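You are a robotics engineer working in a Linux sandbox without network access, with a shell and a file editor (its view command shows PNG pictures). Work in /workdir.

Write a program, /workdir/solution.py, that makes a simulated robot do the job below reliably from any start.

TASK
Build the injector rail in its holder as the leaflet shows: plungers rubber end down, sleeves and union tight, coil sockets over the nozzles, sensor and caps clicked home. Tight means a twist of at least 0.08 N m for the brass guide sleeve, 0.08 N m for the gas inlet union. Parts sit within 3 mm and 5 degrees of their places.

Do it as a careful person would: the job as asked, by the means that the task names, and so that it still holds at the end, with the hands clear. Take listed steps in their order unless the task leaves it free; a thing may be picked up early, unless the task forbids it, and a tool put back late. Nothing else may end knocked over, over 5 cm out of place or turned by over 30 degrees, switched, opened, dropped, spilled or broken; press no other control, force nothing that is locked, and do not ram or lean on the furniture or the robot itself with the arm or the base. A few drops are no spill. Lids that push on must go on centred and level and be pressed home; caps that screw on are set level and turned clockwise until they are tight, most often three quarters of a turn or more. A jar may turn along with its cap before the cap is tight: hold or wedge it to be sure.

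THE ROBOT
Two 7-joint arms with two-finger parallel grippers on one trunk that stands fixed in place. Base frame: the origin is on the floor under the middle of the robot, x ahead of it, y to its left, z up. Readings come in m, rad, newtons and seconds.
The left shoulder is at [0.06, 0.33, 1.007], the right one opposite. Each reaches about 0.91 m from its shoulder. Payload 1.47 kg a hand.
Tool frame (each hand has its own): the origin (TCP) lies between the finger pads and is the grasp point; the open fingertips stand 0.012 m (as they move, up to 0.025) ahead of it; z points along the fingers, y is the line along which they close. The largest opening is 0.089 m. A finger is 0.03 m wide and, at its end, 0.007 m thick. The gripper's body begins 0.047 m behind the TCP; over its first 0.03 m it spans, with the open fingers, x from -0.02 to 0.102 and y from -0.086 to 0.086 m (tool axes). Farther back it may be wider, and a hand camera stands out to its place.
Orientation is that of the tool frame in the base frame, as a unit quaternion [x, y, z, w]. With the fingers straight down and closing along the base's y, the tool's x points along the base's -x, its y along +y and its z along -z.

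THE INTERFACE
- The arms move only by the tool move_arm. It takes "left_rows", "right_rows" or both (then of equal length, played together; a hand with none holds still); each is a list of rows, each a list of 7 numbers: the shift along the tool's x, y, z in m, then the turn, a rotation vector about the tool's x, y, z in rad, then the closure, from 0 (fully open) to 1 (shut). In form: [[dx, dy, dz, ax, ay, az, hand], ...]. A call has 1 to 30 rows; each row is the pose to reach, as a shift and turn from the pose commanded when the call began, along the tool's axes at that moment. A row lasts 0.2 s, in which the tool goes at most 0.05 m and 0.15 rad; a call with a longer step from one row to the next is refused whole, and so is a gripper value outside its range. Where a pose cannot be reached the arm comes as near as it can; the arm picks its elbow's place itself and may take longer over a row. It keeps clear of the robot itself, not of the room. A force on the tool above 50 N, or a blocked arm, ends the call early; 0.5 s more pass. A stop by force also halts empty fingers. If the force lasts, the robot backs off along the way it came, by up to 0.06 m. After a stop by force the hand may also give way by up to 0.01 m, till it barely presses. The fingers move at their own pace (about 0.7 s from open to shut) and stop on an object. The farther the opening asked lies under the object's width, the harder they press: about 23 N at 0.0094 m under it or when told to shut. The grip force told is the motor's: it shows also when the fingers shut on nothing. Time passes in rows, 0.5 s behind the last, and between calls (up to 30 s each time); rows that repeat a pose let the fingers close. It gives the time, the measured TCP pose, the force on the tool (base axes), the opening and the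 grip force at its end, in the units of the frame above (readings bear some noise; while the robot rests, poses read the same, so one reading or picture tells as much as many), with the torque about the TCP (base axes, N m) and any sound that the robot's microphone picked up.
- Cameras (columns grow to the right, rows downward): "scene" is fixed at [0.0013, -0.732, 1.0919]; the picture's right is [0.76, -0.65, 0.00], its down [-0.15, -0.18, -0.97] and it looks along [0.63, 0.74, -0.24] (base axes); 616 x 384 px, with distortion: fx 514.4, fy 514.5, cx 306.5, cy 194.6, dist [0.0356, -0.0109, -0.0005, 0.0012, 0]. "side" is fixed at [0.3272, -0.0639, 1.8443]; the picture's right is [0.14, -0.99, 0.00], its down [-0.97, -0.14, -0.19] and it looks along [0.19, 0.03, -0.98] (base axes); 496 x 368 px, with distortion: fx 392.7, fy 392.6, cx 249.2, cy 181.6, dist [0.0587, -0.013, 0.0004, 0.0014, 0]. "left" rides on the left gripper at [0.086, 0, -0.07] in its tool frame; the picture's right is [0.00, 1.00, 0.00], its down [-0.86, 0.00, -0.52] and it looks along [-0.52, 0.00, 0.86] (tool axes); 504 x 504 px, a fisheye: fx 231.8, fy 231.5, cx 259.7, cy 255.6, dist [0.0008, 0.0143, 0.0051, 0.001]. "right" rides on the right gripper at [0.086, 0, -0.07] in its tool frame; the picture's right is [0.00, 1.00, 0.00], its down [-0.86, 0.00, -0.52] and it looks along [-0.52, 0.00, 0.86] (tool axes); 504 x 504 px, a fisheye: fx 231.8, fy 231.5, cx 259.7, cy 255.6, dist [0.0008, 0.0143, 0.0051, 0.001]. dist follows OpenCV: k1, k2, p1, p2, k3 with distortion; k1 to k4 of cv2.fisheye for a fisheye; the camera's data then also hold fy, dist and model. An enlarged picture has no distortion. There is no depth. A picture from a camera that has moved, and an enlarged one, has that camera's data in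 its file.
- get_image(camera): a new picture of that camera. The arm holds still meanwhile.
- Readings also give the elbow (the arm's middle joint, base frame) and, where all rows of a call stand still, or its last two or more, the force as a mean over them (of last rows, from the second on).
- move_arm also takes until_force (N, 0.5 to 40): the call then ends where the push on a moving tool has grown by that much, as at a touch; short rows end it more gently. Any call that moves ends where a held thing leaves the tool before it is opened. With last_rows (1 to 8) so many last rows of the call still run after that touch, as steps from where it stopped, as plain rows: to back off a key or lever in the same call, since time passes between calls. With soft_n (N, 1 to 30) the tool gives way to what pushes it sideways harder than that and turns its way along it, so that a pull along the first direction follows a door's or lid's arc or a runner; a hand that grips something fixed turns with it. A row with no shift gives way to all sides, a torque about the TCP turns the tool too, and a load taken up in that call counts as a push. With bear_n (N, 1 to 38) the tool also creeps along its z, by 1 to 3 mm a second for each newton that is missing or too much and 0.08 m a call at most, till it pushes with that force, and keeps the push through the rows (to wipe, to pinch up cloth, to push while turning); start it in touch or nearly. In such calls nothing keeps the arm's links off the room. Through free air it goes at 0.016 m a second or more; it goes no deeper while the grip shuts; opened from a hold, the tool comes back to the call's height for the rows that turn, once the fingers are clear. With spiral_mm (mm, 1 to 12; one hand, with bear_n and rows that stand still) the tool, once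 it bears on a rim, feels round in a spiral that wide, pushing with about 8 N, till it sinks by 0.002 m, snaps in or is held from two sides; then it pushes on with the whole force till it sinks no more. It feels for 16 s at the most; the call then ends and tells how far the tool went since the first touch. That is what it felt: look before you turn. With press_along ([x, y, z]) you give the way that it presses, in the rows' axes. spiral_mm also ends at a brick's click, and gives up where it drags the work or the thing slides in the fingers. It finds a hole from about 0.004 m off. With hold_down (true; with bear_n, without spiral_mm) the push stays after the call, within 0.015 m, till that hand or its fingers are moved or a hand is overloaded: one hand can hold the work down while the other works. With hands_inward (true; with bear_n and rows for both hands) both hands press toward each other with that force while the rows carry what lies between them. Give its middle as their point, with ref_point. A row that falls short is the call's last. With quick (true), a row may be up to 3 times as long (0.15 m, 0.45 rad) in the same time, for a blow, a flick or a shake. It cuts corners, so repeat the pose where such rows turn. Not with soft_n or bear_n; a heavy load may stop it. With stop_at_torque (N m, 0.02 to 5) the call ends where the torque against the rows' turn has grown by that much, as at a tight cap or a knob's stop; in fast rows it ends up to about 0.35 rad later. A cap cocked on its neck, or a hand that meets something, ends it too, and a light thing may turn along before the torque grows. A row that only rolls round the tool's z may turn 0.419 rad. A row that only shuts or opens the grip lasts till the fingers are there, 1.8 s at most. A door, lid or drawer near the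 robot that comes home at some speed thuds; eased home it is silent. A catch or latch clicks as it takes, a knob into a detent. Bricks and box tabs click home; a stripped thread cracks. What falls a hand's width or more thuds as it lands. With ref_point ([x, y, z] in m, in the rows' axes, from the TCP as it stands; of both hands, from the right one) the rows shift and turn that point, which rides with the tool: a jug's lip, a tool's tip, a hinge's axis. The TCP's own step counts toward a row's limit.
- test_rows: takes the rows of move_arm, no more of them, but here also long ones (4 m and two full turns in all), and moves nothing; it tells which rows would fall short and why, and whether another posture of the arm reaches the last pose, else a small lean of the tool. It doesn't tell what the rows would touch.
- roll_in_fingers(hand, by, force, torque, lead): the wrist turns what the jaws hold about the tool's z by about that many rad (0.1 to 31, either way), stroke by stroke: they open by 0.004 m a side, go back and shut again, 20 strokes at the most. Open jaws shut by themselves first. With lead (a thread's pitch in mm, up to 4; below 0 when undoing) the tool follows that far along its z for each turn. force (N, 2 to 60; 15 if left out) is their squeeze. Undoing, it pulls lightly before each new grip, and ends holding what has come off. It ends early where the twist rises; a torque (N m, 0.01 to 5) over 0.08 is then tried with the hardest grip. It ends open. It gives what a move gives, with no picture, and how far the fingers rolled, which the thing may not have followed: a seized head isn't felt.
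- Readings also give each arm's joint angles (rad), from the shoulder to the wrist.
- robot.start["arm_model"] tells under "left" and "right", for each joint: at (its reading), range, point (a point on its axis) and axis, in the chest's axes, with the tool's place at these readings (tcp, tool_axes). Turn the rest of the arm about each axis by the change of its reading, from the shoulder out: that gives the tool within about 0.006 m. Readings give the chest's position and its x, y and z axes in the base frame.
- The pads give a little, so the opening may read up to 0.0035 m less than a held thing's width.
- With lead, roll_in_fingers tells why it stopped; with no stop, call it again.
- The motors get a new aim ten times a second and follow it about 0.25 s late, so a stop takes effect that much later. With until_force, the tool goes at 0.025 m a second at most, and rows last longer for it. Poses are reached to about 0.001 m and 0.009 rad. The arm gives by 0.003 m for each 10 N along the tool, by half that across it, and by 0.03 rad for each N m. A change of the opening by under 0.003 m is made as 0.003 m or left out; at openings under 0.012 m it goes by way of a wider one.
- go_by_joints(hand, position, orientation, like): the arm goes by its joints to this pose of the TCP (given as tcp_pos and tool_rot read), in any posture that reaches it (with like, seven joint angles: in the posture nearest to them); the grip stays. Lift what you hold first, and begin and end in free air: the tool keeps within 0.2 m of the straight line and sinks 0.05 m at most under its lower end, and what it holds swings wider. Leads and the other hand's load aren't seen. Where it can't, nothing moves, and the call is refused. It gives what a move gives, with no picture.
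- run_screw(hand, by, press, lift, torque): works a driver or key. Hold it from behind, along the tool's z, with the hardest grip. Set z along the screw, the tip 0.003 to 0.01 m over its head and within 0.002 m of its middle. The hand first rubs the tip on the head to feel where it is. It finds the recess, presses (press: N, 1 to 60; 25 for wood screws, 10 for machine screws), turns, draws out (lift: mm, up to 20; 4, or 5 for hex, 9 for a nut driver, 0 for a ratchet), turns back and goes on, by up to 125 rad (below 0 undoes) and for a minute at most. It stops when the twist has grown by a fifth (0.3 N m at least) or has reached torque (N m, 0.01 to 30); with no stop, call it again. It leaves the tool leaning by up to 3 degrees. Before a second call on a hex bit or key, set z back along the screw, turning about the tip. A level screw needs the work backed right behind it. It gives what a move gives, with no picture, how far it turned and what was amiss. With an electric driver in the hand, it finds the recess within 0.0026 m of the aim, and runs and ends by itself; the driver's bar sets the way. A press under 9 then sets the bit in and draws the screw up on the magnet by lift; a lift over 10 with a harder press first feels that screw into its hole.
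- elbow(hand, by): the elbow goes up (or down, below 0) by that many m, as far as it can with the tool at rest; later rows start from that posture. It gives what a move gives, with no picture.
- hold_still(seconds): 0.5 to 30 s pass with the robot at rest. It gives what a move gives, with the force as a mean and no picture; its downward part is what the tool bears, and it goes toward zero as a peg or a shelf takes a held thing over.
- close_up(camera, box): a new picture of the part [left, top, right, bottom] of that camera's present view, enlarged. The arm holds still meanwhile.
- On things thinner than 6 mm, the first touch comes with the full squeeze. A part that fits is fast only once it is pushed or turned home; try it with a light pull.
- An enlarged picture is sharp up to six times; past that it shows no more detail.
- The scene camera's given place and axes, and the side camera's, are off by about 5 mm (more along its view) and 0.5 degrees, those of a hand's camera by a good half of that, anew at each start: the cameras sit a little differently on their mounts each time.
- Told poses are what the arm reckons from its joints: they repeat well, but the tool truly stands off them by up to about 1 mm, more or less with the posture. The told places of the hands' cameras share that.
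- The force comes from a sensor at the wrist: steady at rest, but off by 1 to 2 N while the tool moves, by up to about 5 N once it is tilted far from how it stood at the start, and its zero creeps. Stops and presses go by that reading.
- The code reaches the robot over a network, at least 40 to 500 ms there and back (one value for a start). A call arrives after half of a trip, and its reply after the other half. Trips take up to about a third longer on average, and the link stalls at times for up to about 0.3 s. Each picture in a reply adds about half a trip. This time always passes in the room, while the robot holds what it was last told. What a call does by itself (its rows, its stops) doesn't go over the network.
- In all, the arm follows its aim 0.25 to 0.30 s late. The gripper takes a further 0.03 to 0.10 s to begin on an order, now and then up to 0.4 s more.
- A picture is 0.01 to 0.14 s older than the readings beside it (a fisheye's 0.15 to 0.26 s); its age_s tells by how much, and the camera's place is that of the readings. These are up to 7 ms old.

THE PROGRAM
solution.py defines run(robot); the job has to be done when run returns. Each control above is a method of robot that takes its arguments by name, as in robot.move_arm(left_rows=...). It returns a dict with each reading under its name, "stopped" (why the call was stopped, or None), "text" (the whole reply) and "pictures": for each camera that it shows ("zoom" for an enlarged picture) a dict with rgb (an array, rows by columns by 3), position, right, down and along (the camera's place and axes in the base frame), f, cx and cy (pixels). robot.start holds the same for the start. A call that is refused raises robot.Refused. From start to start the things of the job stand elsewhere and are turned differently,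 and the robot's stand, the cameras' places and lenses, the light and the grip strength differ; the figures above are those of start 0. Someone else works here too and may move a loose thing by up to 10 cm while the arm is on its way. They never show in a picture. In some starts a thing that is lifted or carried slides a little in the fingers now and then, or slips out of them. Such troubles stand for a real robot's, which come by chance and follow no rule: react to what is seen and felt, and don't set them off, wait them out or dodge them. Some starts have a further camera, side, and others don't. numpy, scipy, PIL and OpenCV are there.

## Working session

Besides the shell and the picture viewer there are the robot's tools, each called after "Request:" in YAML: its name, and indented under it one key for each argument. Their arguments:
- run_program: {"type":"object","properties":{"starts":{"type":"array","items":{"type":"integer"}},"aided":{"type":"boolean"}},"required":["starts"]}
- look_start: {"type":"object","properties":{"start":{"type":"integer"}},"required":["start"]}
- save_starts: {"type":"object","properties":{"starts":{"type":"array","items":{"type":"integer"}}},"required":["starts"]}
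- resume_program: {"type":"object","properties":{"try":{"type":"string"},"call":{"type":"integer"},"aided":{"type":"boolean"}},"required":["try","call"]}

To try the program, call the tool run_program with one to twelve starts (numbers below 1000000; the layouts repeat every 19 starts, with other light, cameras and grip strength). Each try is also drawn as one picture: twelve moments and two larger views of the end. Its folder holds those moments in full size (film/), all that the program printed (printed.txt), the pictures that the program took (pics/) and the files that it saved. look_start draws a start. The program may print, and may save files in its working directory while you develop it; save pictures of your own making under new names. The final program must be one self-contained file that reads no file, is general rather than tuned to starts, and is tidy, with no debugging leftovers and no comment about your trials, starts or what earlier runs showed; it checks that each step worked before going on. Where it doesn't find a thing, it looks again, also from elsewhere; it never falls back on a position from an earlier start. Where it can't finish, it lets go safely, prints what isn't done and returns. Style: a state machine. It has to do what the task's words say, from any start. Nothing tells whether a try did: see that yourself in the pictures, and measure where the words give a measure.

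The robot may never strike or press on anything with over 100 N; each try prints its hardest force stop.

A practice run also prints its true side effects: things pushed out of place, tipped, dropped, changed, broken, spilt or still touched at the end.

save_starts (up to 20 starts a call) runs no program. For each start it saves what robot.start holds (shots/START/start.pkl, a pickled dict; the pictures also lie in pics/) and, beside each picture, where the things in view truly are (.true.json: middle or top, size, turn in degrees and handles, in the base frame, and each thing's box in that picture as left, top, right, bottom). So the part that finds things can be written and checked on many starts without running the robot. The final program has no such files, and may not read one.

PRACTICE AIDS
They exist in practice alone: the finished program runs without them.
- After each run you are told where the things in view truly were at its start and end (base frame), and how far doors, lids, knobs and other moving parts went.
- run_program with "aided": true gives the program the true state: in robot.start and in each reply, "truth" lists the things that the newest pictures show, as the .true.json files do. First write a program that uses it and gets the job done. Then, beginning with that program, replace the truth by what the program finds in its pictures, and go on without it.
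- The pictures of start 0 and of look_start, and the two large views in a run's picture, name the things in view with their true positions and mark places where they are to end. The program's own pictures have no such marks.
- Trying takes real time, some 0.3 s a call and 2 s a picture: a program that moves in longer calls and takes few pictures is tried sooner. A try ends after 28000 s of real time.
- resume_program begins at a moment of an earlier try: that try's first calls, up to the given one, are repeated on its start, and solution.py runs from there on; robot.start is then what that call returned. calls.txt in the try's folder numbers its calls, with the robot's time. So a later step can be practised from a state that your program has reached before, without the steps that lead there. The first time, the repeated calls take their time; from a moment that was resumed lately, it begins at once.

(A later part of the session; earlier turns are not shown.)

```bash
cd /workdir && ls -la . src dev && cat src/a_geometry.py
```

```text
.:
total 48
drwxr-xr-x  8 agent agent  4096 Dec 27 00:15 .
drwxr-xr-x 22 root  root   4096 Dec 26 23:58 ..
drwxr-xr-x  2 agent agent  4096 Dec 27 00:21 dev
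drwxr-xr-x  2 agent agent  4096 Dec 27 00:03 pics
drwxr-xr-x 33 agent agent  4096 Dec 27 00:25 runs
drwxr-xr-x 21 agent agent  4096 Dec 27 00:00 shots
-rw-r--r--  1 agent agent 15900 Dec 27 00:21 solution.py
drwxr-xr-x  2 agent agent  4096 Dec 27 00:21 src
drwxr-xr-x  3 agent agent  4096 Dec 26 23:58 start0

dev:
total 52
drwxr-xr-x 2 agent agent 4096 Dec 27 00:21 .
drwxr-xr-x 8 agent agent 4096 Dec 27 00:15 ..
-rw-r--r-- 1 agent agent 3494 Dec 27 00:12 cal0.py
-rw-r--r-- 1 agent agent 1484 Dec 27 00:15 m1.py
-rw-r--r-- 1 agent agent 1626 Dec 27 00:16 m2.py
-rw-r--r-- 1 agent agent 1114 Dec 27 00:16 m3.py
-rw-r--r-- 1 agent agent 2243 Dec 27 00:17 m4.py
-rw-r--r-- 1 agent agent  933 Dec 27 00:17 m5.py
-rw-r--r-- 1 agent agent 4217 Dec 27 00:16 meas.py
-rw-r--r-- 1 agent agent  906 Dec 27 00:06 mont.py
-rw-r--r-- 1 agent agent 1386 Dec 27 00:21 survey_x.py
-rw-r--r-- 1 agent agent 3738 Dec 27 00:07 xlib.py

src:
total 28
drwxr-xr-x 2 agent agent 4096 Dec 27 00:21 .
drwxr-xr-x 8 agent agent 4096 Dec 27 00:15 ..
-rw-r--r-- 1 agent agent 7073 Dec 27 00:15 a_geometry.py
-rw-r--r-- 1 agent agent 5323 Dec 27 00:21 c_arm.py
-rw-r--r-- 1 agent agent 2118 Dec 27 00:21 d_camera.py
"""Builds the four-cylinder injector rail in its holder, step by step as the leaflet shows.

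The hand cameras are calibrated against the bench, every thing is found by colour and then measured by
fitting its edges, and a state machine takes each part from where it rests to its seat.
Lengths are in m, except in the drawings of the shapes, which are in mm.
"""
import cv2
import numpy as np
from scipy.optimize import least_squares
from scipy.spatial.transform import Rotation

MM = 0.001
EX, EY, UP = np.eye(3)
HANDS = ("left", "right")


# ---------------------------------------------------------------- poses

def turn(vector):
    return Rotation.from_rotvec(vector).as_matrix()


def turn_vector(matrix):
    return Rotation.from_matrix(matrix).as_rotvec()


def unit(vector):
    return vector / np.maximum(np.linalg.norm(vector, axis=-1, keepdims=True), 1e-12)


def level(angle):
    """The level direction at this angle from the base's x."""
    return np.array([np.cos(angle), np.sin(angle), 0.0])


def heading(vector):
    return float(np.arctan2(vector[1], vector[0]))


def angle_between(a, b):
    return float(np.arccos(np.clip(unit(a) @ unit(b), -1, 1)))


def shortest_turn(a, b):
    """The smallest rotation that takes direction a to direction b."""
    return turn(unit(np.cross(a, b)) * angle_between(a, b))


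class Pose:
    """A place p with axes R."""

    def __init__(self, p=(0, 0, 0), R=None):
        self.p = np.array(p, float)
        self.R = np.eye(3) if R is None else np.array(R, float)

    def __matmul__(self, other):
        return Pose(self.p + self.R @ other.p, self.R @ other.R)

    def inverse(self):
        return Pose(-self.R.T @ self.p, self.R.T)

    def to_world(self, points):
        return np.asarray(points) @ self.R.T + self.p

    def to_local(self, points):
        return (np.asarray(points) - self.p) @ self.R

    def shifted(self, shift):
        return Pose(self.p + shift, self.R)

    def turned(self, matrix, about):
        return Pose(about + matrix @ (self.p - about), matrix @ self.R)

    @property
    def axis(self):
        return self.R[:, 2]


# ---------------------------------------------------------------- shapes

class Solid:
    """A convex solid between two matching rings of corners. Of a smooth one's sides only the outline shows."""

    def __init__(self, low, high, smooth=False):
        self.low, self.high, self.smooth = np.array(low, float) * MM, np.array(high, float) * MM, smooth
        self.corners = np.vstack([self.low, self.high])
        middle = self.corners.mean(0)
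        sides = np.cross(np.roll(self.low, -1, 0) - self.low, self.high - self.low)
        ends = [np.cross(ring[1] - ring[0], ring[2] - ring[1]) for ring in (self.low, self.high)]
        normals = unit(np.vstack([sides, *ends]))
        anchors = np.vstack([self.low, self.low[0], self.high[0]])
        self.normals = normals * np.sign(((anchors - middle) * normals).sum(1))[:, None]
        self.offsets = (self.normals * anchors).sum(1)

    def edges(self):
        """Each edge as its two ends, the normals of its two faces and whether it is sharp."""
        count = len(self.low)
        for i in range(count):
            after, side = (i + 1) % count, self.normals[i]
            yield self.low[i], self.low[after], side, self.normals[count], True
            yield self.high[i], self.high[after], side, self.normals[count + 1], True
            yield self.low[i], self.high[i], side, self.normals[i - 1], not self.smooth


def ring(radius, z, x=0.0, y=0.0, corners=24):
    angles = np.arange(corners) * 2 * np.pi / corners
    return np.c_[x + radius * np.cos(angles), y + radius * np.sin(angles), np.full(corners, z)]


def lathe(*profile, x=0.0):
    """A turned body from its (radius, z) profile."""
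    return [Solid(ring(r0 * 1.006, z0, x), ring(r1 * 1.006, z1, x), True)
            for (r0, z0), (r1, z1) in zip(profile, profile[1:]) if z1 > z0]


def hexagon(across, z0, z1, x=0.0):
    radius = across / np.sqrt(3)
    return Solid(ring(radius, z0, x, corners=6), ring(radius, z1, x, corners=6))


def box(x0, x1, y0, y1, z0, z1):
    outline = [(x0, y0), (x1, y0), (x1, y1), (x0, y1)]
    return Solid([(*corner, z0) for corner in outline], [(*corner, z1) for corner in outline])


class Shape:
    """Convex solids, and the rims (radius, x, z, which way they face) of holes along z."""

    def __init__(self, solids, rims=(), spacing=1.5 * MM):
        self.solids = solids
        edges = [edge for solid in solids for edge in solid.edges()]
        for radius, x, z, facing in rims:
            rim = ring(radius * 1.006, z, x) * MM
            edges += [(a, b, facing * UP, facing * UP, True) for a, b in zip(rim, np.roll(rim, -1, 0))]
        samples = []
        for a, b, first, second, sharp in edges:
            length = np.linalg.norm(b - a)
            count = max(1, round(length / spacing))
            samples += [[*(a + (b - a) * (i + 0.5) / count), *unit(b - a), *first, *second, sharp, length / count]
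                        for i in range(count)]
        samples = np.array(samples)
        self.points, self.tangents = samples[:, :3], samples[:, 3:6]
        self.faces = samples[:, 6:9], samples[:, 9:12]
        self.sharp, self.lengths = samples[:, 12] > 0, samples[:, 13]
        self.normals = np.vstack([solid.normals for solid in solids]).astype(np.float32)
        self.offsets = np.concatenate([solid.offsets for solid in solids]).astype(np.float32)
        self.firsts = np.cumsum([0] + [len(solid.offsets) for solid in solids[:-1]])
        self.corners = np.vstack([solid.corners for solid in solids])
        self.middle = (self.corners.min(0) + self.corners.max(0)) / 2
        self.radius = np.linalg.norm(self.corners - self.middle, axis=1).max()

    def hides(self, points, eye, grow=-0.12 * MM):
        """Which of these points the shape covers, seen from the eye (all in its own frame)."""
        near = points.astype(np.float32) @ self.normals.T - self.offsets - np.float32(grow)
        far = eye.astype(np.float32) @ self.normals.T - self.offsets - np.float32(grow)
        with np.errstate(divide="ignore", invalid="ignore"):
            crossing = near / (near - far)
        enter = np.where(near > 0, np.where(far > 0, 2, crossing), 0)
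        leave = np.where((near <= 0) & (far > 0), crossing, 1)
        return (np.maximum.reduceat(enter, self.firsts, 1) < np.minimum.reduceat(leave, self.firsts, 1)).any(1)

    def edges_seen(self, eye):
        """The indices of the edge points that show from the eye."""
        sight = eye - self.points
        first, second = ((normals * sight).sum(1) > 0 for normals in self.faces)
        index = np.flatnonzero((first != second) | (first & self.sharp))
        return index[~self.hides(self.points[index], eye)]

    def distance(self, points):
        """How far points of its own frame are from the shape, at least; below zero inside."""
        beyond = points.astype(np.float32) @ self.normals.T - self.offsets
        return np.maximum.reduceat(beyond, self.firsts, 1).min(1)
```

```bash
cd /workdir && cat src/c_arm.py src/d_camera.py dev/survey_x.py
```

```text
# ---------------------------------------------------------------- arms

UPPER_ARM, FOREARM, FOREARM_KINK, WRIST_OFFSET, TOOL_LENGTH = 0.2977, 0.3511, 0.222, 0.076, 0.2468
FULL_OPENING = 0.0888
DOWNWARD = np.diag([-1.0, 1.0, -1.0])


class Setback(Exception):
    """A step did not go as planned; the state machine takes stock and tries again."""


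def tool_axes(yaw, lean=(0.0, 0.0, 0.0)):
    """Fingers down, turned by yaw about the vertical, then leaned by a level rotation vector."""
    return turn(lean) @ turn(UP * yaw) @ DOWNWARD


def yaw_and_lean(axes):
    upright = shortest_turn(UP, -axes[:, 2])
    return heading((upright.T @ axes @ DOWNWARD)[:, 0]), turn_vector(upright)


def closure_for(opening):
    """The gripper order that gives this opening."""
    return float(np.clip(1 - opening / FULL_OPENING, 0, 1))


class Arm:
    """One arm with its gripper: what it can reach, and its moves."""

    def __init__(self, robot, hand, readings):
        self.robot, self.hand, self.readings = robot, hand, readings
        self.side = 1 if hand == "left" else -1
        self.shoulder = np.add(readings["chest position"], robot.start["arm_model"][hand]["point"][1])
        self.closure = 0.0
        self.pose = None
        self._read({})

    def _read(self, reply):
        self.readings.update(reply)
        self.pose = Pose(self.reading("tcp_pos"), Rotation.from_quat(self.reading("tool_rot")).as_matrix())

    def reading(self, name):
        return np.array(self.readings[f"{self.hand}_{name}"])

    @property
    def width(self):
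        return float(self.reading("width"))

    def call(self, control, **arguments):
        reply = getattr(self.robot, control)(**arguments)
        self._read(reply)
        return reply

    def posture(self, places, axes, swivel=0.0):
        """For tool poses: the reach to spare, the roll of the last joint and the bend of the wrist."""
        ahead = axes[..., 2]
        flange = places - TOOL_LENGTH * ahead
        forearm = unit(flange - self.shoulder)
        for _ in range(6):
            out = unit(forearm - (forearm * ahead).sum(-1, keepdims=True) * ahead)
            line = flange - WRIST_OFFSET * out - self.shoulder
            span = np.linalg.norm(line, axis=-1, keepdims=True)
            line = line / span
            rise = unit(UP - line[..., 2:] * line)
            rise = np.cos(swivel) * rise + np.sin(swivel) * self.side * np.cross(rise, line)
            cosine = (FOREARM ** 2 + span ** 2 - UPPER_ARM ** 2) / (2 * FOREARM * span)
            dip = np.arccos(np.clip(cosine, -1, 1)) + FOREARM_KINK
            forearm = unit(forearm + np.cos(dip) * line - np.sin(dip) * rise)
        roll = np.arctan2(-(out * axes[..., 1]).sum(-1), (out * axes[..., 0]).sum(-1))
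        return UPPER_ARM + FOREARM - span[..., 0], roll, np.arccos(np.clip((forearm * ahead).sum(-1), -1, 1))

    def way(self, start, goal, roll):
        """Poses along a straight line that turn the way round which keeps the last joint off its stops."""
        (yaw0, lean0), (yaw1, lean1) = yaw_and_lean(start.R), yaw_and_lean(goal.R)
        ways = []
        for swing in (yaw1 - yaw0 + np.pi) % (2 * np.pi) - np.pi + 2 * np.pi * np.array([0, -1, 1]):
            count = int(np.ceil((abs(swing) + np.linalg.norm(lean1 - lean0)) / 0.9 + 1e-9))
            poses = [Pose(start.p + (goal.p - start.p) * part,
                          tool_axes(yaw0 + swing * part, lean0 + (lean1 - lean0) * part))
                     for part in np.arange(count + 1) / count]
            rolls = self.posture(np.array([pose.p for pose in poses]), np.array([pose.R for pose in poses]), 0.4)[1]
            end = np.unwrap(np.r_[roll, rolls])[-1]
            ways.append((abs(end) + 0.03 * abs(swing), end, poses[1:]))
        return min(ways, key=lambda way: way[0])[1:]

    def route(self, goals):
        """The corners of a path from here through the goals."""
        poses, roll = [self.pose], -self.side * self.reading("joint angles")[6]
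        for goal in goals:
            roll, more = self.way(poses[-1], goal, roll)
            poses += more
        return poses[1:]

    def rows(self, poses):
        here = self.pose.inverse()
        steps = [here @ pose for pose in poses]
        return {f"{self.hand}_rows": [[*step.p, *turn_vector(step.R), self.closure] for step in steps]}

    def follow(self, corners, step=0.035, rest=2, **options):
        """Goes along straight lines through the corners and rests for some rows; stops where a call is stopped."""
        poses, last = [], self.pose
        for corner in corners:
            swing = turn_vector(last.R.T @ corner.R)
            count = int(np.ceil(max(np.linalg.norm(corner.p - last.p) / step, np.linalg.norm(swing) / 0.13, 1e-9)))
            poses += [Pose(last.p + (corner.p - last.p) * part, last.R @ turn(swing * part))
                      for part in np.arange(1, count + 1) / count]
            last = corner
        poses += [last] * rest
        while True:
            reply = self.call("move_arm", **self.rows(poses[:24]), **options)
            poses = poses[24:]
            if reply["stopped"] or not poses:
                return reply

    def set_opening(self, opening):
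        self.closure = closure_for(opening)
        return self.call("move_arm", **self.rows([self.pose]))


# ---------------------------------------------------------------- pictures

def told_pose(picture):
    axes = np.array([picture["right"], picture["down"], picture["along"]]).T
    return Pose(picture["position"], Rotation.from_matrix(axes).as_matrix())


class View:
    """An enlarged picture from a hand camera, with the camera's corrected pose."""

    def __init__(self, picture, eye):
        self.rgb, self.eye, self.told = picture["rgb"], eye, told_pose(picture)
        self.f, self.centre = picture["f"], np.array([picture["cx"], picture["cy"]])
        self.size = np.array(self.rgb.shape[1::-1])
        self.opening = eye.arm.width

    @property
    def pose(self):
        return self.told @ self.eye.correction

    def project(self, points):
        local = self.pose.to_local(points)
        return local[..., :2] / np.maximum(local[..., 2:], 1e-4) * self.f + self.centre


class Eye:
    """A hand camera."""

    def __init__(self, arm, picture):
        self.arm, self.lens = arm, {key: picture[key] for key in ("f", "cx", "cy", "dist")}
        self.size = np.array(picture["rgb"].shape[1::-1])
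        self.mount = arm.pose.inverse() @ told_pose(picture)
        self.correction = Pose()

    def pixel(self, direction):
        """Where a direction in the camera's axes falls in its fisheye picture."""
        angle = angle_between(direction, UP)
        bent = angle * (1 + self.lens["dist"] @ angle ** np.array([2, 4, 6, 8]))
        return np.array([self.lens["cx"], self.lens["cy"]]) + self.lens["f"] * bent * unit(direction[:2])

    def enlarge(self, direction, half_angle):
        half = np.clip(half_angle * self.lens["f"], self.size[0] / 12, self.size[0] / 4)
        middle = np.clip(self.pixel(direction), half, self.size - half - 1)
        frame = [int(round(value)) for value in (*(middle - half), *(middle + half))]
        return View(self.arm.robot.close_up(camera=self.arm.hand, box=frame)["pictures"]["zoom"], self)

    def wide_view(self):
        """The widest picture that the fingers hardly reach into."""
        return self.enlarge(np.array([0, -0.29, 1]), 0.52)

import pickle
SURVEY = [(0.40,0.12,1.02,0.5,0,0),(0.55,0.06,1.02,0.1,0,0),(0.62,0.12,1.02,0.3,0,-0.15),(0.68,0.32,1.02,0.4,0,-0.15),(0.64,0.44,1.02,0.9,0,0),
 (0.45,0.42,1.02,0.8,0,0),(0.46,0.42,0.98,1.9,0.35,0),(0.42,0.40,1.02,3.0,0,0),(0.55,0.42,1.02,4.4,0,0),(0.50,0.22,0.98,4.6,-0.35,0),(0.42,0.14,1.02,3.4,0,0),(0.45,0.25,0.98,2.0,0,0.3),(0.52,0.28,1.02,0.8,0,0)]
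def run(robot):
    rd=dict(robot.start); arms={h:Arm(robot,h,rd) for h in HANDS}; eyes={h:Eye(arms[h],robot.start['pictures'][h]) for h in HANDS}
    log=[]
    def park(a): a.follow(a.route([Pose([0.3,0.52*a.side,1.06],tool_axes(1.3*a.side))]),0.045)
    park(arms['right'])
    for h in HANDS:
        a=arms[h];s=a.side
        for x,y,z,yaw,lx,ly in SURVEY:
            g=Pose([x,y*s,z],tool_axes(yaw*s,[lx*s,ly,0]))
            r=a.follow(a.route([g]),0.045,rest=3)
            v=eyes[h].wide_view()
            p=dict(position=v.told.p,right=v.told.R[:,0],down=v.told.R[:,1],along=v.told.R[:,2],f=v.f,cx=v.centre[0],cy=v.centre[1],rgb=v.rgb,hand=h,tag='cal',tool=(a.pose.p,a.pose.R),width=a.width)
            log.append(p)
            e=np.linalg.norm(a.pose.p-g.p);er=np.linalg.norm(turn_vector(a.pose.R.T@g.R))
            if r['stopped'] or e>0.003 or er>0.02: print(h,x,y,r['stopped'],e,er,a.reading('joint angles'),a.posture(a.pose.p,a.pose.R))
        park(a)
    pickle.dump(log,open('log.pkl','wb'))
```

```bash
cd /workdir && cat dev/cal0.py dev/meas.py dev/xlib.py dev/mont.py
```

```text
import sys; sys.path.insert(0,'/workdir/dev')
from xlib import *
from scipy.optimize import least_squares
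def camR(p):
    M=np.array([p['right'],p['down'],p['along']]).T; u,s,v=np.linalg.svd(M); return u@v
def fix(p,d):
    R=camR(p); return np.array(p['position'])+R@d[:3],R@rot(d[3:6])
def K(p): return np.array([[p['f'],0,p['cx']],[0,p['f'],p['cy']],[0,0,1]])
def homog(p,d,z,org,res):
    c,R=fix(p,d); A=np.array([[res,0,org[0]-c[0]],[0,res,org[1]-c[1]],[0,0,z-c[2]]]); return K(p)@R.T@A
def matches(V,d,z,res=0.0007):
    org=np.array([0.25,-0.7]); size=(int(0.8/res),int(1.4/res)); O=[]
    for p in V:
        H=homog(p,d,z,org,res); im=cv2.warpPerspective(p['rgb'],H,size,flags=cv2.WARP_INVERSE_MAP|cv2.INTER_LINEAR).astype(np.float32)+3
        yy,xx=np.mgrid[:size[1],:size[0]]; w=H[2,0]*xx+H[2,1]*yy+H[2,2]
        g=(im[...,1]>1.08*im[...,0])&(im[...,1]>1.08*im[...,2])&(w>0.05)&(w<0.42)
        m=cv2.morphologyEx(g.astype(np.uint8),cv2.MORPH_CLOSE,np.ones((7,7)))
        m=cv2.erode(m,np.ones((45,45)))
        l=np.log(im[...,0]/im[...,1]); l=np.log(im[...,0]); l=cv2.GaussianBlur(l,(0,0),1.2)-cv2.GaussianBlur(l,(0,0),5)
        O.append((l,m,H))
    out=[]
    for i in range(len(V)):
        for j in range(i+1,len(V)):
            m=O[i][1]&O[j][1]
            if m.sum()<2000: continue
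            pts=cv2.goodFeaturesToTrack(O[i][0],25,0.02,25,mask=m,blockSize=15)
            if pts is None: continue
            for u,v in pts[:,0].astype(int):
                h=16;s=14
                if min(u,v)<h+s or u+h+s>=size[0] or v+h+s>=size[1]: continue
                r=cv2.matchTemplate(O[j][0][v-h-s:v+h+s+1,u-h-s:u+h+s+1],O[i][0][v-h:v+h+1,u-h:u+h+1],cv2.TM_CCOEFF_NORMED)
                _,mx,_,(a,b)=cv2.minMaxLoc(r)
                if mx<0.75 or not(0<a<2*s and 0<b<2*s): continue
                N=r[b-1:b+2,a-1:a+2]; g=np.array([N[1,2]-N[1,0],N[2,1]-N[0,1]])/2
                xy=(N[2,2]+N[0,0]-N[0,2]-N[2,0])/4
                Hs=np.array([[N[1,2]+N[1,0]-2*N[1,1],xy],[xy,N[2,1]+N[0,1]-2*N[1,1]]])
                if np.linalg.eigvalsh(Hs)[1]>-0.008: continue
                o=-np.linalg.solve(Hs,g)
                q1=np.linalg.inv(K(V[i]))@O[i][2]@[u,v,1]; q2=np.linalg.inv(K(V[j]))@O[j][2]@[u+a-s+o[0],v+b-s+o[1],1]
                out.append([i,j,*q1,*q2])
    return np.array(out)
def solve(V,M,free=False):
    I=M[:,0].astype(int);J=M[:,1].astype(int); n=len(V)
    def f(x):
        C=[fix(p,x[:6]+(x[7+6*k:13+6*k] if free else 0)) for k,p in enumerate(V)]; c=np.array([a for a,b in C]);R=np.array([b for a,b in C])
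        def hit(I,q):
            r=np.einsum('nij,nj->ni',R[I],q); return (c[I]+r*((x[6]-c[I][:,2])/r[:,2])[:,None])[:,:2]
        r=(hit(I,M[:,2:5])-hit(J,M[:,5:8])).ravel()/0.0003
        return np.r_[r,x[7:]/np.tile([3e-4]*3+[1e-3]*3,n)] if free else r
    s=least_squares(f,np.r_[np.zeros(6),0.74,np.zeros(6*n if free else 0)],loss='soft_l1',x_scale=1e-3)
    print(len(M),'med res mm',np.median(np.abs(s.fun[:2*len(M)]))*0.3,s.x[:7]*1000)
    if free: print((s.x[7:].reshape(-1,6)*1000).std(0))
    return s.x
if __name__=='__main__':
    L=pickle.load(open(sys.argv[1]+'/log.pkl','rb')); out={}
    for h in ('left','right'):
        V=[p for p in L if p['hand']==h and p['tag']=='cal']
        x=np.r_[np.zeros(6),0.74]
        for it in range(2):
            t=time.time();M=matches(V,x[:6],x[6]); x=solve(V,M); print(time.time()-t)
        y=solve(V,M,True); out[h]=y[:7]
    pickle.dump(out,open(sys.argv[1]+'/cal.pkl','wb'))
import sys; sys.path.insert(0,'/workdir/dev')
exec(open('/workdir/src/a_geometry.py').read())
import pickle, time
from mont import mont
np.set_printoptions(precision=2,suppress=True,linewidth=160)
from cal0 import fix
class V:
    def __init__(s,p,d):
        c,R=fix(p,d); s.pose=Pose(c,R); s.f=p['f']; s.c=np.array([p['cx'],p['cy']]); s.rgb=p['rgb']; s.raw=p
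        s.im=cv2.GaussianBlur(np.sqrt(p['rgb'].astype(np.float32)+4),(0,0),0.8)
    def proj(s,P):
        q=s.pose.to_local(P); return q[...,:2]/q[...,2:]*s.f+s.c
def load(run,tag,hand=None):
    L=pickle.load(open(run+'/log.pkl','rb')); C=pickle.load(open(run+'/cal.pkl','rb'))
    return [V(p,C[p['hand']][:6]) for p in L if p['tag'] in tag and hand in (None,p['hand'])]
def draw(views,shape,pose,scale=2):
    out=[]
    for v in views:
        ps=pose(v) if callable(pose) else pose
        im=cv2.resize((255*(v.rgb/255.)**0.7).astype(np.uint8),None,fx=scale,fy=scale,interpolation=cv2.INTER_CUBIC)
        i=shape.edges_seen(ps.to_local(v.pose.p))
        for u in (v.proj(ps.to_world(shape.points[i]))+0.5)*scale-0.5: cv2.circle(im,tuple(np.round(u*4).astype(int)),4,(255,0,255),-1,cv2.LINE_AA,2)
        out.append(im)
    return out
def fit(views,make,x0,free,ranges=(25,15,8,5,3,3,3),perview=0.25):
    """make(dict)->(shape,pose); free: names"""
    x=dict(x0); n=len(views); off=np.zeros((n,2))
    for rg in ranges:
        sh,ps=make(x); alt=[]
        for k in free:
            y=dict(x); y[k]+=1e-5; alt.append(make(y))
        rows=[];res=[];W=[]
        for vi,v in enumerate(views):
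            i=sh.edges_seen(ps.to_local(v.pose.p)); P=ps.to_world(sh.points[i]); u=v.proj(P)
            ok=(u>rg+2).all(1)&(u<502-rg).all(1); i=i[ok];P=P[ok];u=u[ok]
            if not len(i): continue
            t=unit(v.proj(P+1e-4*sh.tangents[i]@ps.R.T)-u); nn=np.c_[-t[:,1],t[:,0]]
            s=np.arange(-rg-1,rg+1.01,0.25); u0=u+off[vi]
            pr=sum(cv2.remap(v.im,*(np.moveaxis(u0[:,None]+k*t[:,None]+s[None,:,None]*nn[:,None],2,0).astype(np.float32)),cv2.INTER_CUBIC) for k in(-1,0,1))/3
            g=np.linalg.norm(pr[:,8:]-pr[:,:-8],axis=2); s=s[4:-4]
            pk=np.zeros_like(g); pk[:,1:-1]=np.where((g[:,1:-1]>=g[:,:-2])&(g[:,1:-1]>=g[:,2:]),g[:,1:-1],0)
            b=np.argmax(np.minimum(pk,1.5)*np.exp(-(s/rg)**2*1.5),1); r=s[b]+(nn*off[vi]).sum(1); w=np.clip((pk[np.arange(len(b)),b]-0.25)/0.6,0,1)*sh.lengths[i]/0.0015
            J=np.zeros((len(i),len(free)+2*n))
            for a,(s2,p2) in enumerate(alt):
                if len(s2.points)==len(sh.points): J[:,a]=((v.proj(p2.to_world(s2.points[i]))-u)*nn).sum(1)/1e-5
            J[:,len(free)+2*vi:len(free)+2*vi+2]=nn
            rows.append(J);res.append(r);W.append(w)
        J=np.vstack(rows);r=np.concatenate(res);W=np.concatenate(W); d=np.r_[np.zeros(len(free)),off.ravel()]
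        pxmm=views[0].f/190
        for _ in range(10):
            w=W/(1+((r-J@d)/(0.2*rg))**2)
            d=np.linalg.solve(J.T@(J*w[:,None])+np.diag([0.5]*len(free)+[25/(perview*pxmm)**2]*2*n),J.T@(w*r))
        for a,k in enumerate(free): x[k]+=d[a]
        off=d[len(free):].reshape(-1,2)
    print({k:round(float(x[k]),2) for k in free},'med',np.median(np.abs(r-J@d)[W>0.3]).round(2),'off',off.ravel())
    return x
def rest(x): return Pose(np.array([x['X'],x['Y'],x['Z']])*MM,turn(UP*np.radians(x['yaw']))@turn(EY*np.radians(x.get('tilt',0)))@turn(UP*np.radians(x.get('spin',0))))
def hit(v,px,z):
    r=v.pose.R@np.r_[(np.array(px)-v.c)/v.f,1]; return (v.pose.p+r*(z*MM-v.pose.p[2])/r[2])/MM
def ortho(v,pose,x0,x1,y0,y1,z,res,grid=10):
    X,Y=np.meshgrid(np.arange(x0,x1,res),np.arange(y1,y0,-res)); P=pose.to_world(np.dstack([X,Y,np.full_like(X,z)])*MM)
    u=v.proj(P).astype(np.float32); im=(255*(cv2.remap(v.rgb,u[...,0],u[...,1],cv2.INTER_CUBIC)/255.)**0.7).astype(np.uint8)
    for x in range(int(np.ceil(x0/grid))*grid,int(x1),grid):
        c=int((x-x0)/res); cv2.line(im,(c,0),(c,8),(255,255,0)); im[::6,c]=(255,255,0); cv2.putText(im,str(x),(c+1,20),0,0.33,(255,255,0))
    for y in range(int(np.ceil(y0/grid))*grid,int(y1),grid):
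        c=min(int((y1-y)/res),len(im)-1); im[c,::6]=(255,255,0); cv2.putText(im,str(y),(1,c-1),0,0.33,(255,255,0))
    return im
import numpy as np, cv2, pickle, time
from scipy.spatial.transform import Rotation as Rot
from PIL import Image
np.set_printoptions(precision=4,suppress=True,linewidth=160)
DOWN=np.diag([-1.,1,-1])
def rot(v): return Rot.from_rotvec(v).as_matrix()
def rz(a): return rot([0,0,a])
def ry(a): return rot([0,a,0])
def rx(a): return rot([a,0,0])
class X:
    def __init__(s,robot):
        s.r=robot; s.last=dict(robot.start); s.grip={'left':0.,'right':0.}; s.log=[]
    def pose(s,h): return np.array(s.last[h+'_tcp_pos']),Rot.from_quat(s.last[h+'_tool_rot']).as_matrix()
    def call(s,name,**k):
        t=time.time(); r=getattr(s.r,name)(**k)
        if 'left_tcp_pos' in r: s.last=r
        s.rt=time.time()-t
        return r
    def go(s,h,p,R=None,grip=None,step=0.04,**k):
        for _ in range(4):
            p0,R0=s.pose(h)
            if R is None: R=R0
            if grip is not None: s.grip[h]=grip
            d=R0.T@(np.array(p)-p0); w=Rot.from_matrix(R0.T@R).as_rotvec()
            n=int(max(1,np.ceil(np.linalg.norm(d)/step),np.ceil(np.linalg.norm(w)/0.13)))
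            rows=[list(d*i/n)+list(w*i/n)+[s.grip[h]] for i in range(1,min(n,30)+1)]
            r=s.call('move_arm',**{h+'_rows':rows},**k)
            if r['stopped']: print('stopped',r['stopped'])
            if n<=30 or r['stopped']: break
        return r
    def hand(s,h,g):
        s.grip[h]=g
        return s.call('move_arm',**{h+'_rows':[[0,0,0,0,0,0,g]]})
    def pic(s,h,box=None,tag='',cam=None):
        cam=cam or h
        r=s.call('get_image',camera=cam) if box is None else s.call('close_up',camera=cam,box=[int(b) for b in box])
        p=dict(r['pictures'][cam if box is None else 'zoom']); p['tool']=s.pose(h); p['tag']=tag; p['hand']=h; p['width']=s.last[h+'_width']
        s.log.append(p); return p
    def save(s): pickle.dump(s.log,open('log.pkl','wb'))
CAM_P=np.array([0.086,0,-0.07]); _a=np.arcsin(0.5157)
CAM_R=np.array([[0,1,0],[-np.cos(_a),0,-np.sin(_a)],[-np.sin(_a),0,np.cos(_a)]]).T
def tool_of(yaw,tilt=(0,0)): return rot([tilt[0],tilt[1],0])@rz(yaw)@DOWN
def split(R):
    z=-R[:,2]; ax=np.cross([0,0,1],z); s=np.linalg.norm(ax)
    sw=ax/s*np.arctan2(s,z[2]) if s>1e-9 else np.zeros(3)
    M=rot(-sw)@R@DOWN
    return np.arctan2(M[1,0],M[0,0]),sw[:2]
def goy(x,h,p,yaw,tilt=(0,0)):
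    """yaw unwrapped, tracked in x.yaw"""
    if not hasattr(x,'yaw'): x.yaw={'left':0.,'right':0.}
    p0,R0=x.pose(h); y0,t0=split(R0); y0+=2*np.pi*np.round((x.yaw[h]-y0)/2/np.pi)
    p=np.array(p,float);tilt=np.array(tilt,float)
    n=int(max(1,np.ceil(np.linalg.norm(p-p0)/0.04),np.ceil((abs(yaw-y0)+np.linalg.norm(tilt-t0))/0.13)))
    P=[(p0+(p-p0)*i/n,tool_of(y0+(yaw-y0)*i/n,t0+(tilt-t0)*i/n)) for i in range(1,n+1)]
    while P:
        pc,Rc=x.pose(h)
        rows=[list(Rc.T@(a-pc))+list(Rot.from_matrix(Rc.T@b).as_rotvec())+[x.grip[h]] for a,b in P[:30]]; P=P[30:]
        r=x.call('move_arm',**{h+'_rows':rows})
        if r['stopped']: print('stopped',r['stopped']); break
    x.yaw[h]=yaw
    pe,Re=x.pose(h)
    print(h,p,round(yaw,2),tilt,'err',(pe-p)*1000,np.round(np.linalg.norm(Rot.from_matrix(Re.T@tool_of(yaw,tilt)).as_rotvec()),3),x.last[h+'_joint angles'])
    return r
def box_for(x,h,pt,half):
    p,R=x.pose(h); c=CAM_R.T@(R.T@(np.array(pt)-p)-CAM_P)
    th=np.arctan2(np.hypot(c[0],c[1]),c[2]); r=231.8*th*(1+0.0008*th**2+0.0143*th**4)
    u=259.7+r*c[0]/np.hypot(c[0],c[1]); v=255.6+r*c[1]/np.hypot(c[0],c[1])
    return [u-half,v-half,u+half,v+half]
def look_from(x,h,pt,yaw,dist=0.17,tilt=(0,0),half=42,tag='',ang=0.0):
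    R=tool_of(yaw,tilt); ray=R@CAM_R@np.array([0,-np.sin(ang),np.cos(ang)])
    goy(x,h,np.array(pt)-ray*dist-R@CAM_P,yaw,tilt)
    p=x.pic(h,box_for(x,h,pt,half),tag); p['pt']=pt; return p
import sys,pickle,numpy as np,cv2
from PIL import Image
def mont(ims,cols=3,out='/workdir/pics/t.png',size=None):
    if size: ims=[cv2.resize(i,(size,int(size*i.shape[0]/i.shape[1])),interpolation=cv2.INTER_AREA) for i in ims]
    H=max(i.shape[0] for i in ims);W=max(i.shape[1] for i in ims)
    rows=(len(ims)+cols-1)//cols
    o=np.zeros((rows*H,cols*W,3),np.uint8)
    for k,i in enumerate(ims):
        if i.ndim==2: i=np.dstack([i]*3)
        o[k//cols*H:k//cols*H+i.shape[0],k%cols*W:k%cols*W+i.shape[1]]=i
    Image.fromarray(o).save(out)
if __name__=='__main__':
    L=pickle.load(open(sys.argv[1]+'/log.pkl','rb'))
    idx=eval(sys.argv[2]) if len(sys.argv)>2 else range(len(L))
    for i in idx: print(i,L[i]['tag'],L[i]['f'],L[i]['cx'],L[i]['cy'],L[i]['along'])
    mont([L[i]['rgb'] for i in idx],int(sys.argv[3]) if len(sys.argv)>3 else 3,size=int(sys.argv[4]) if len(sys.argv)>4 else None)
```

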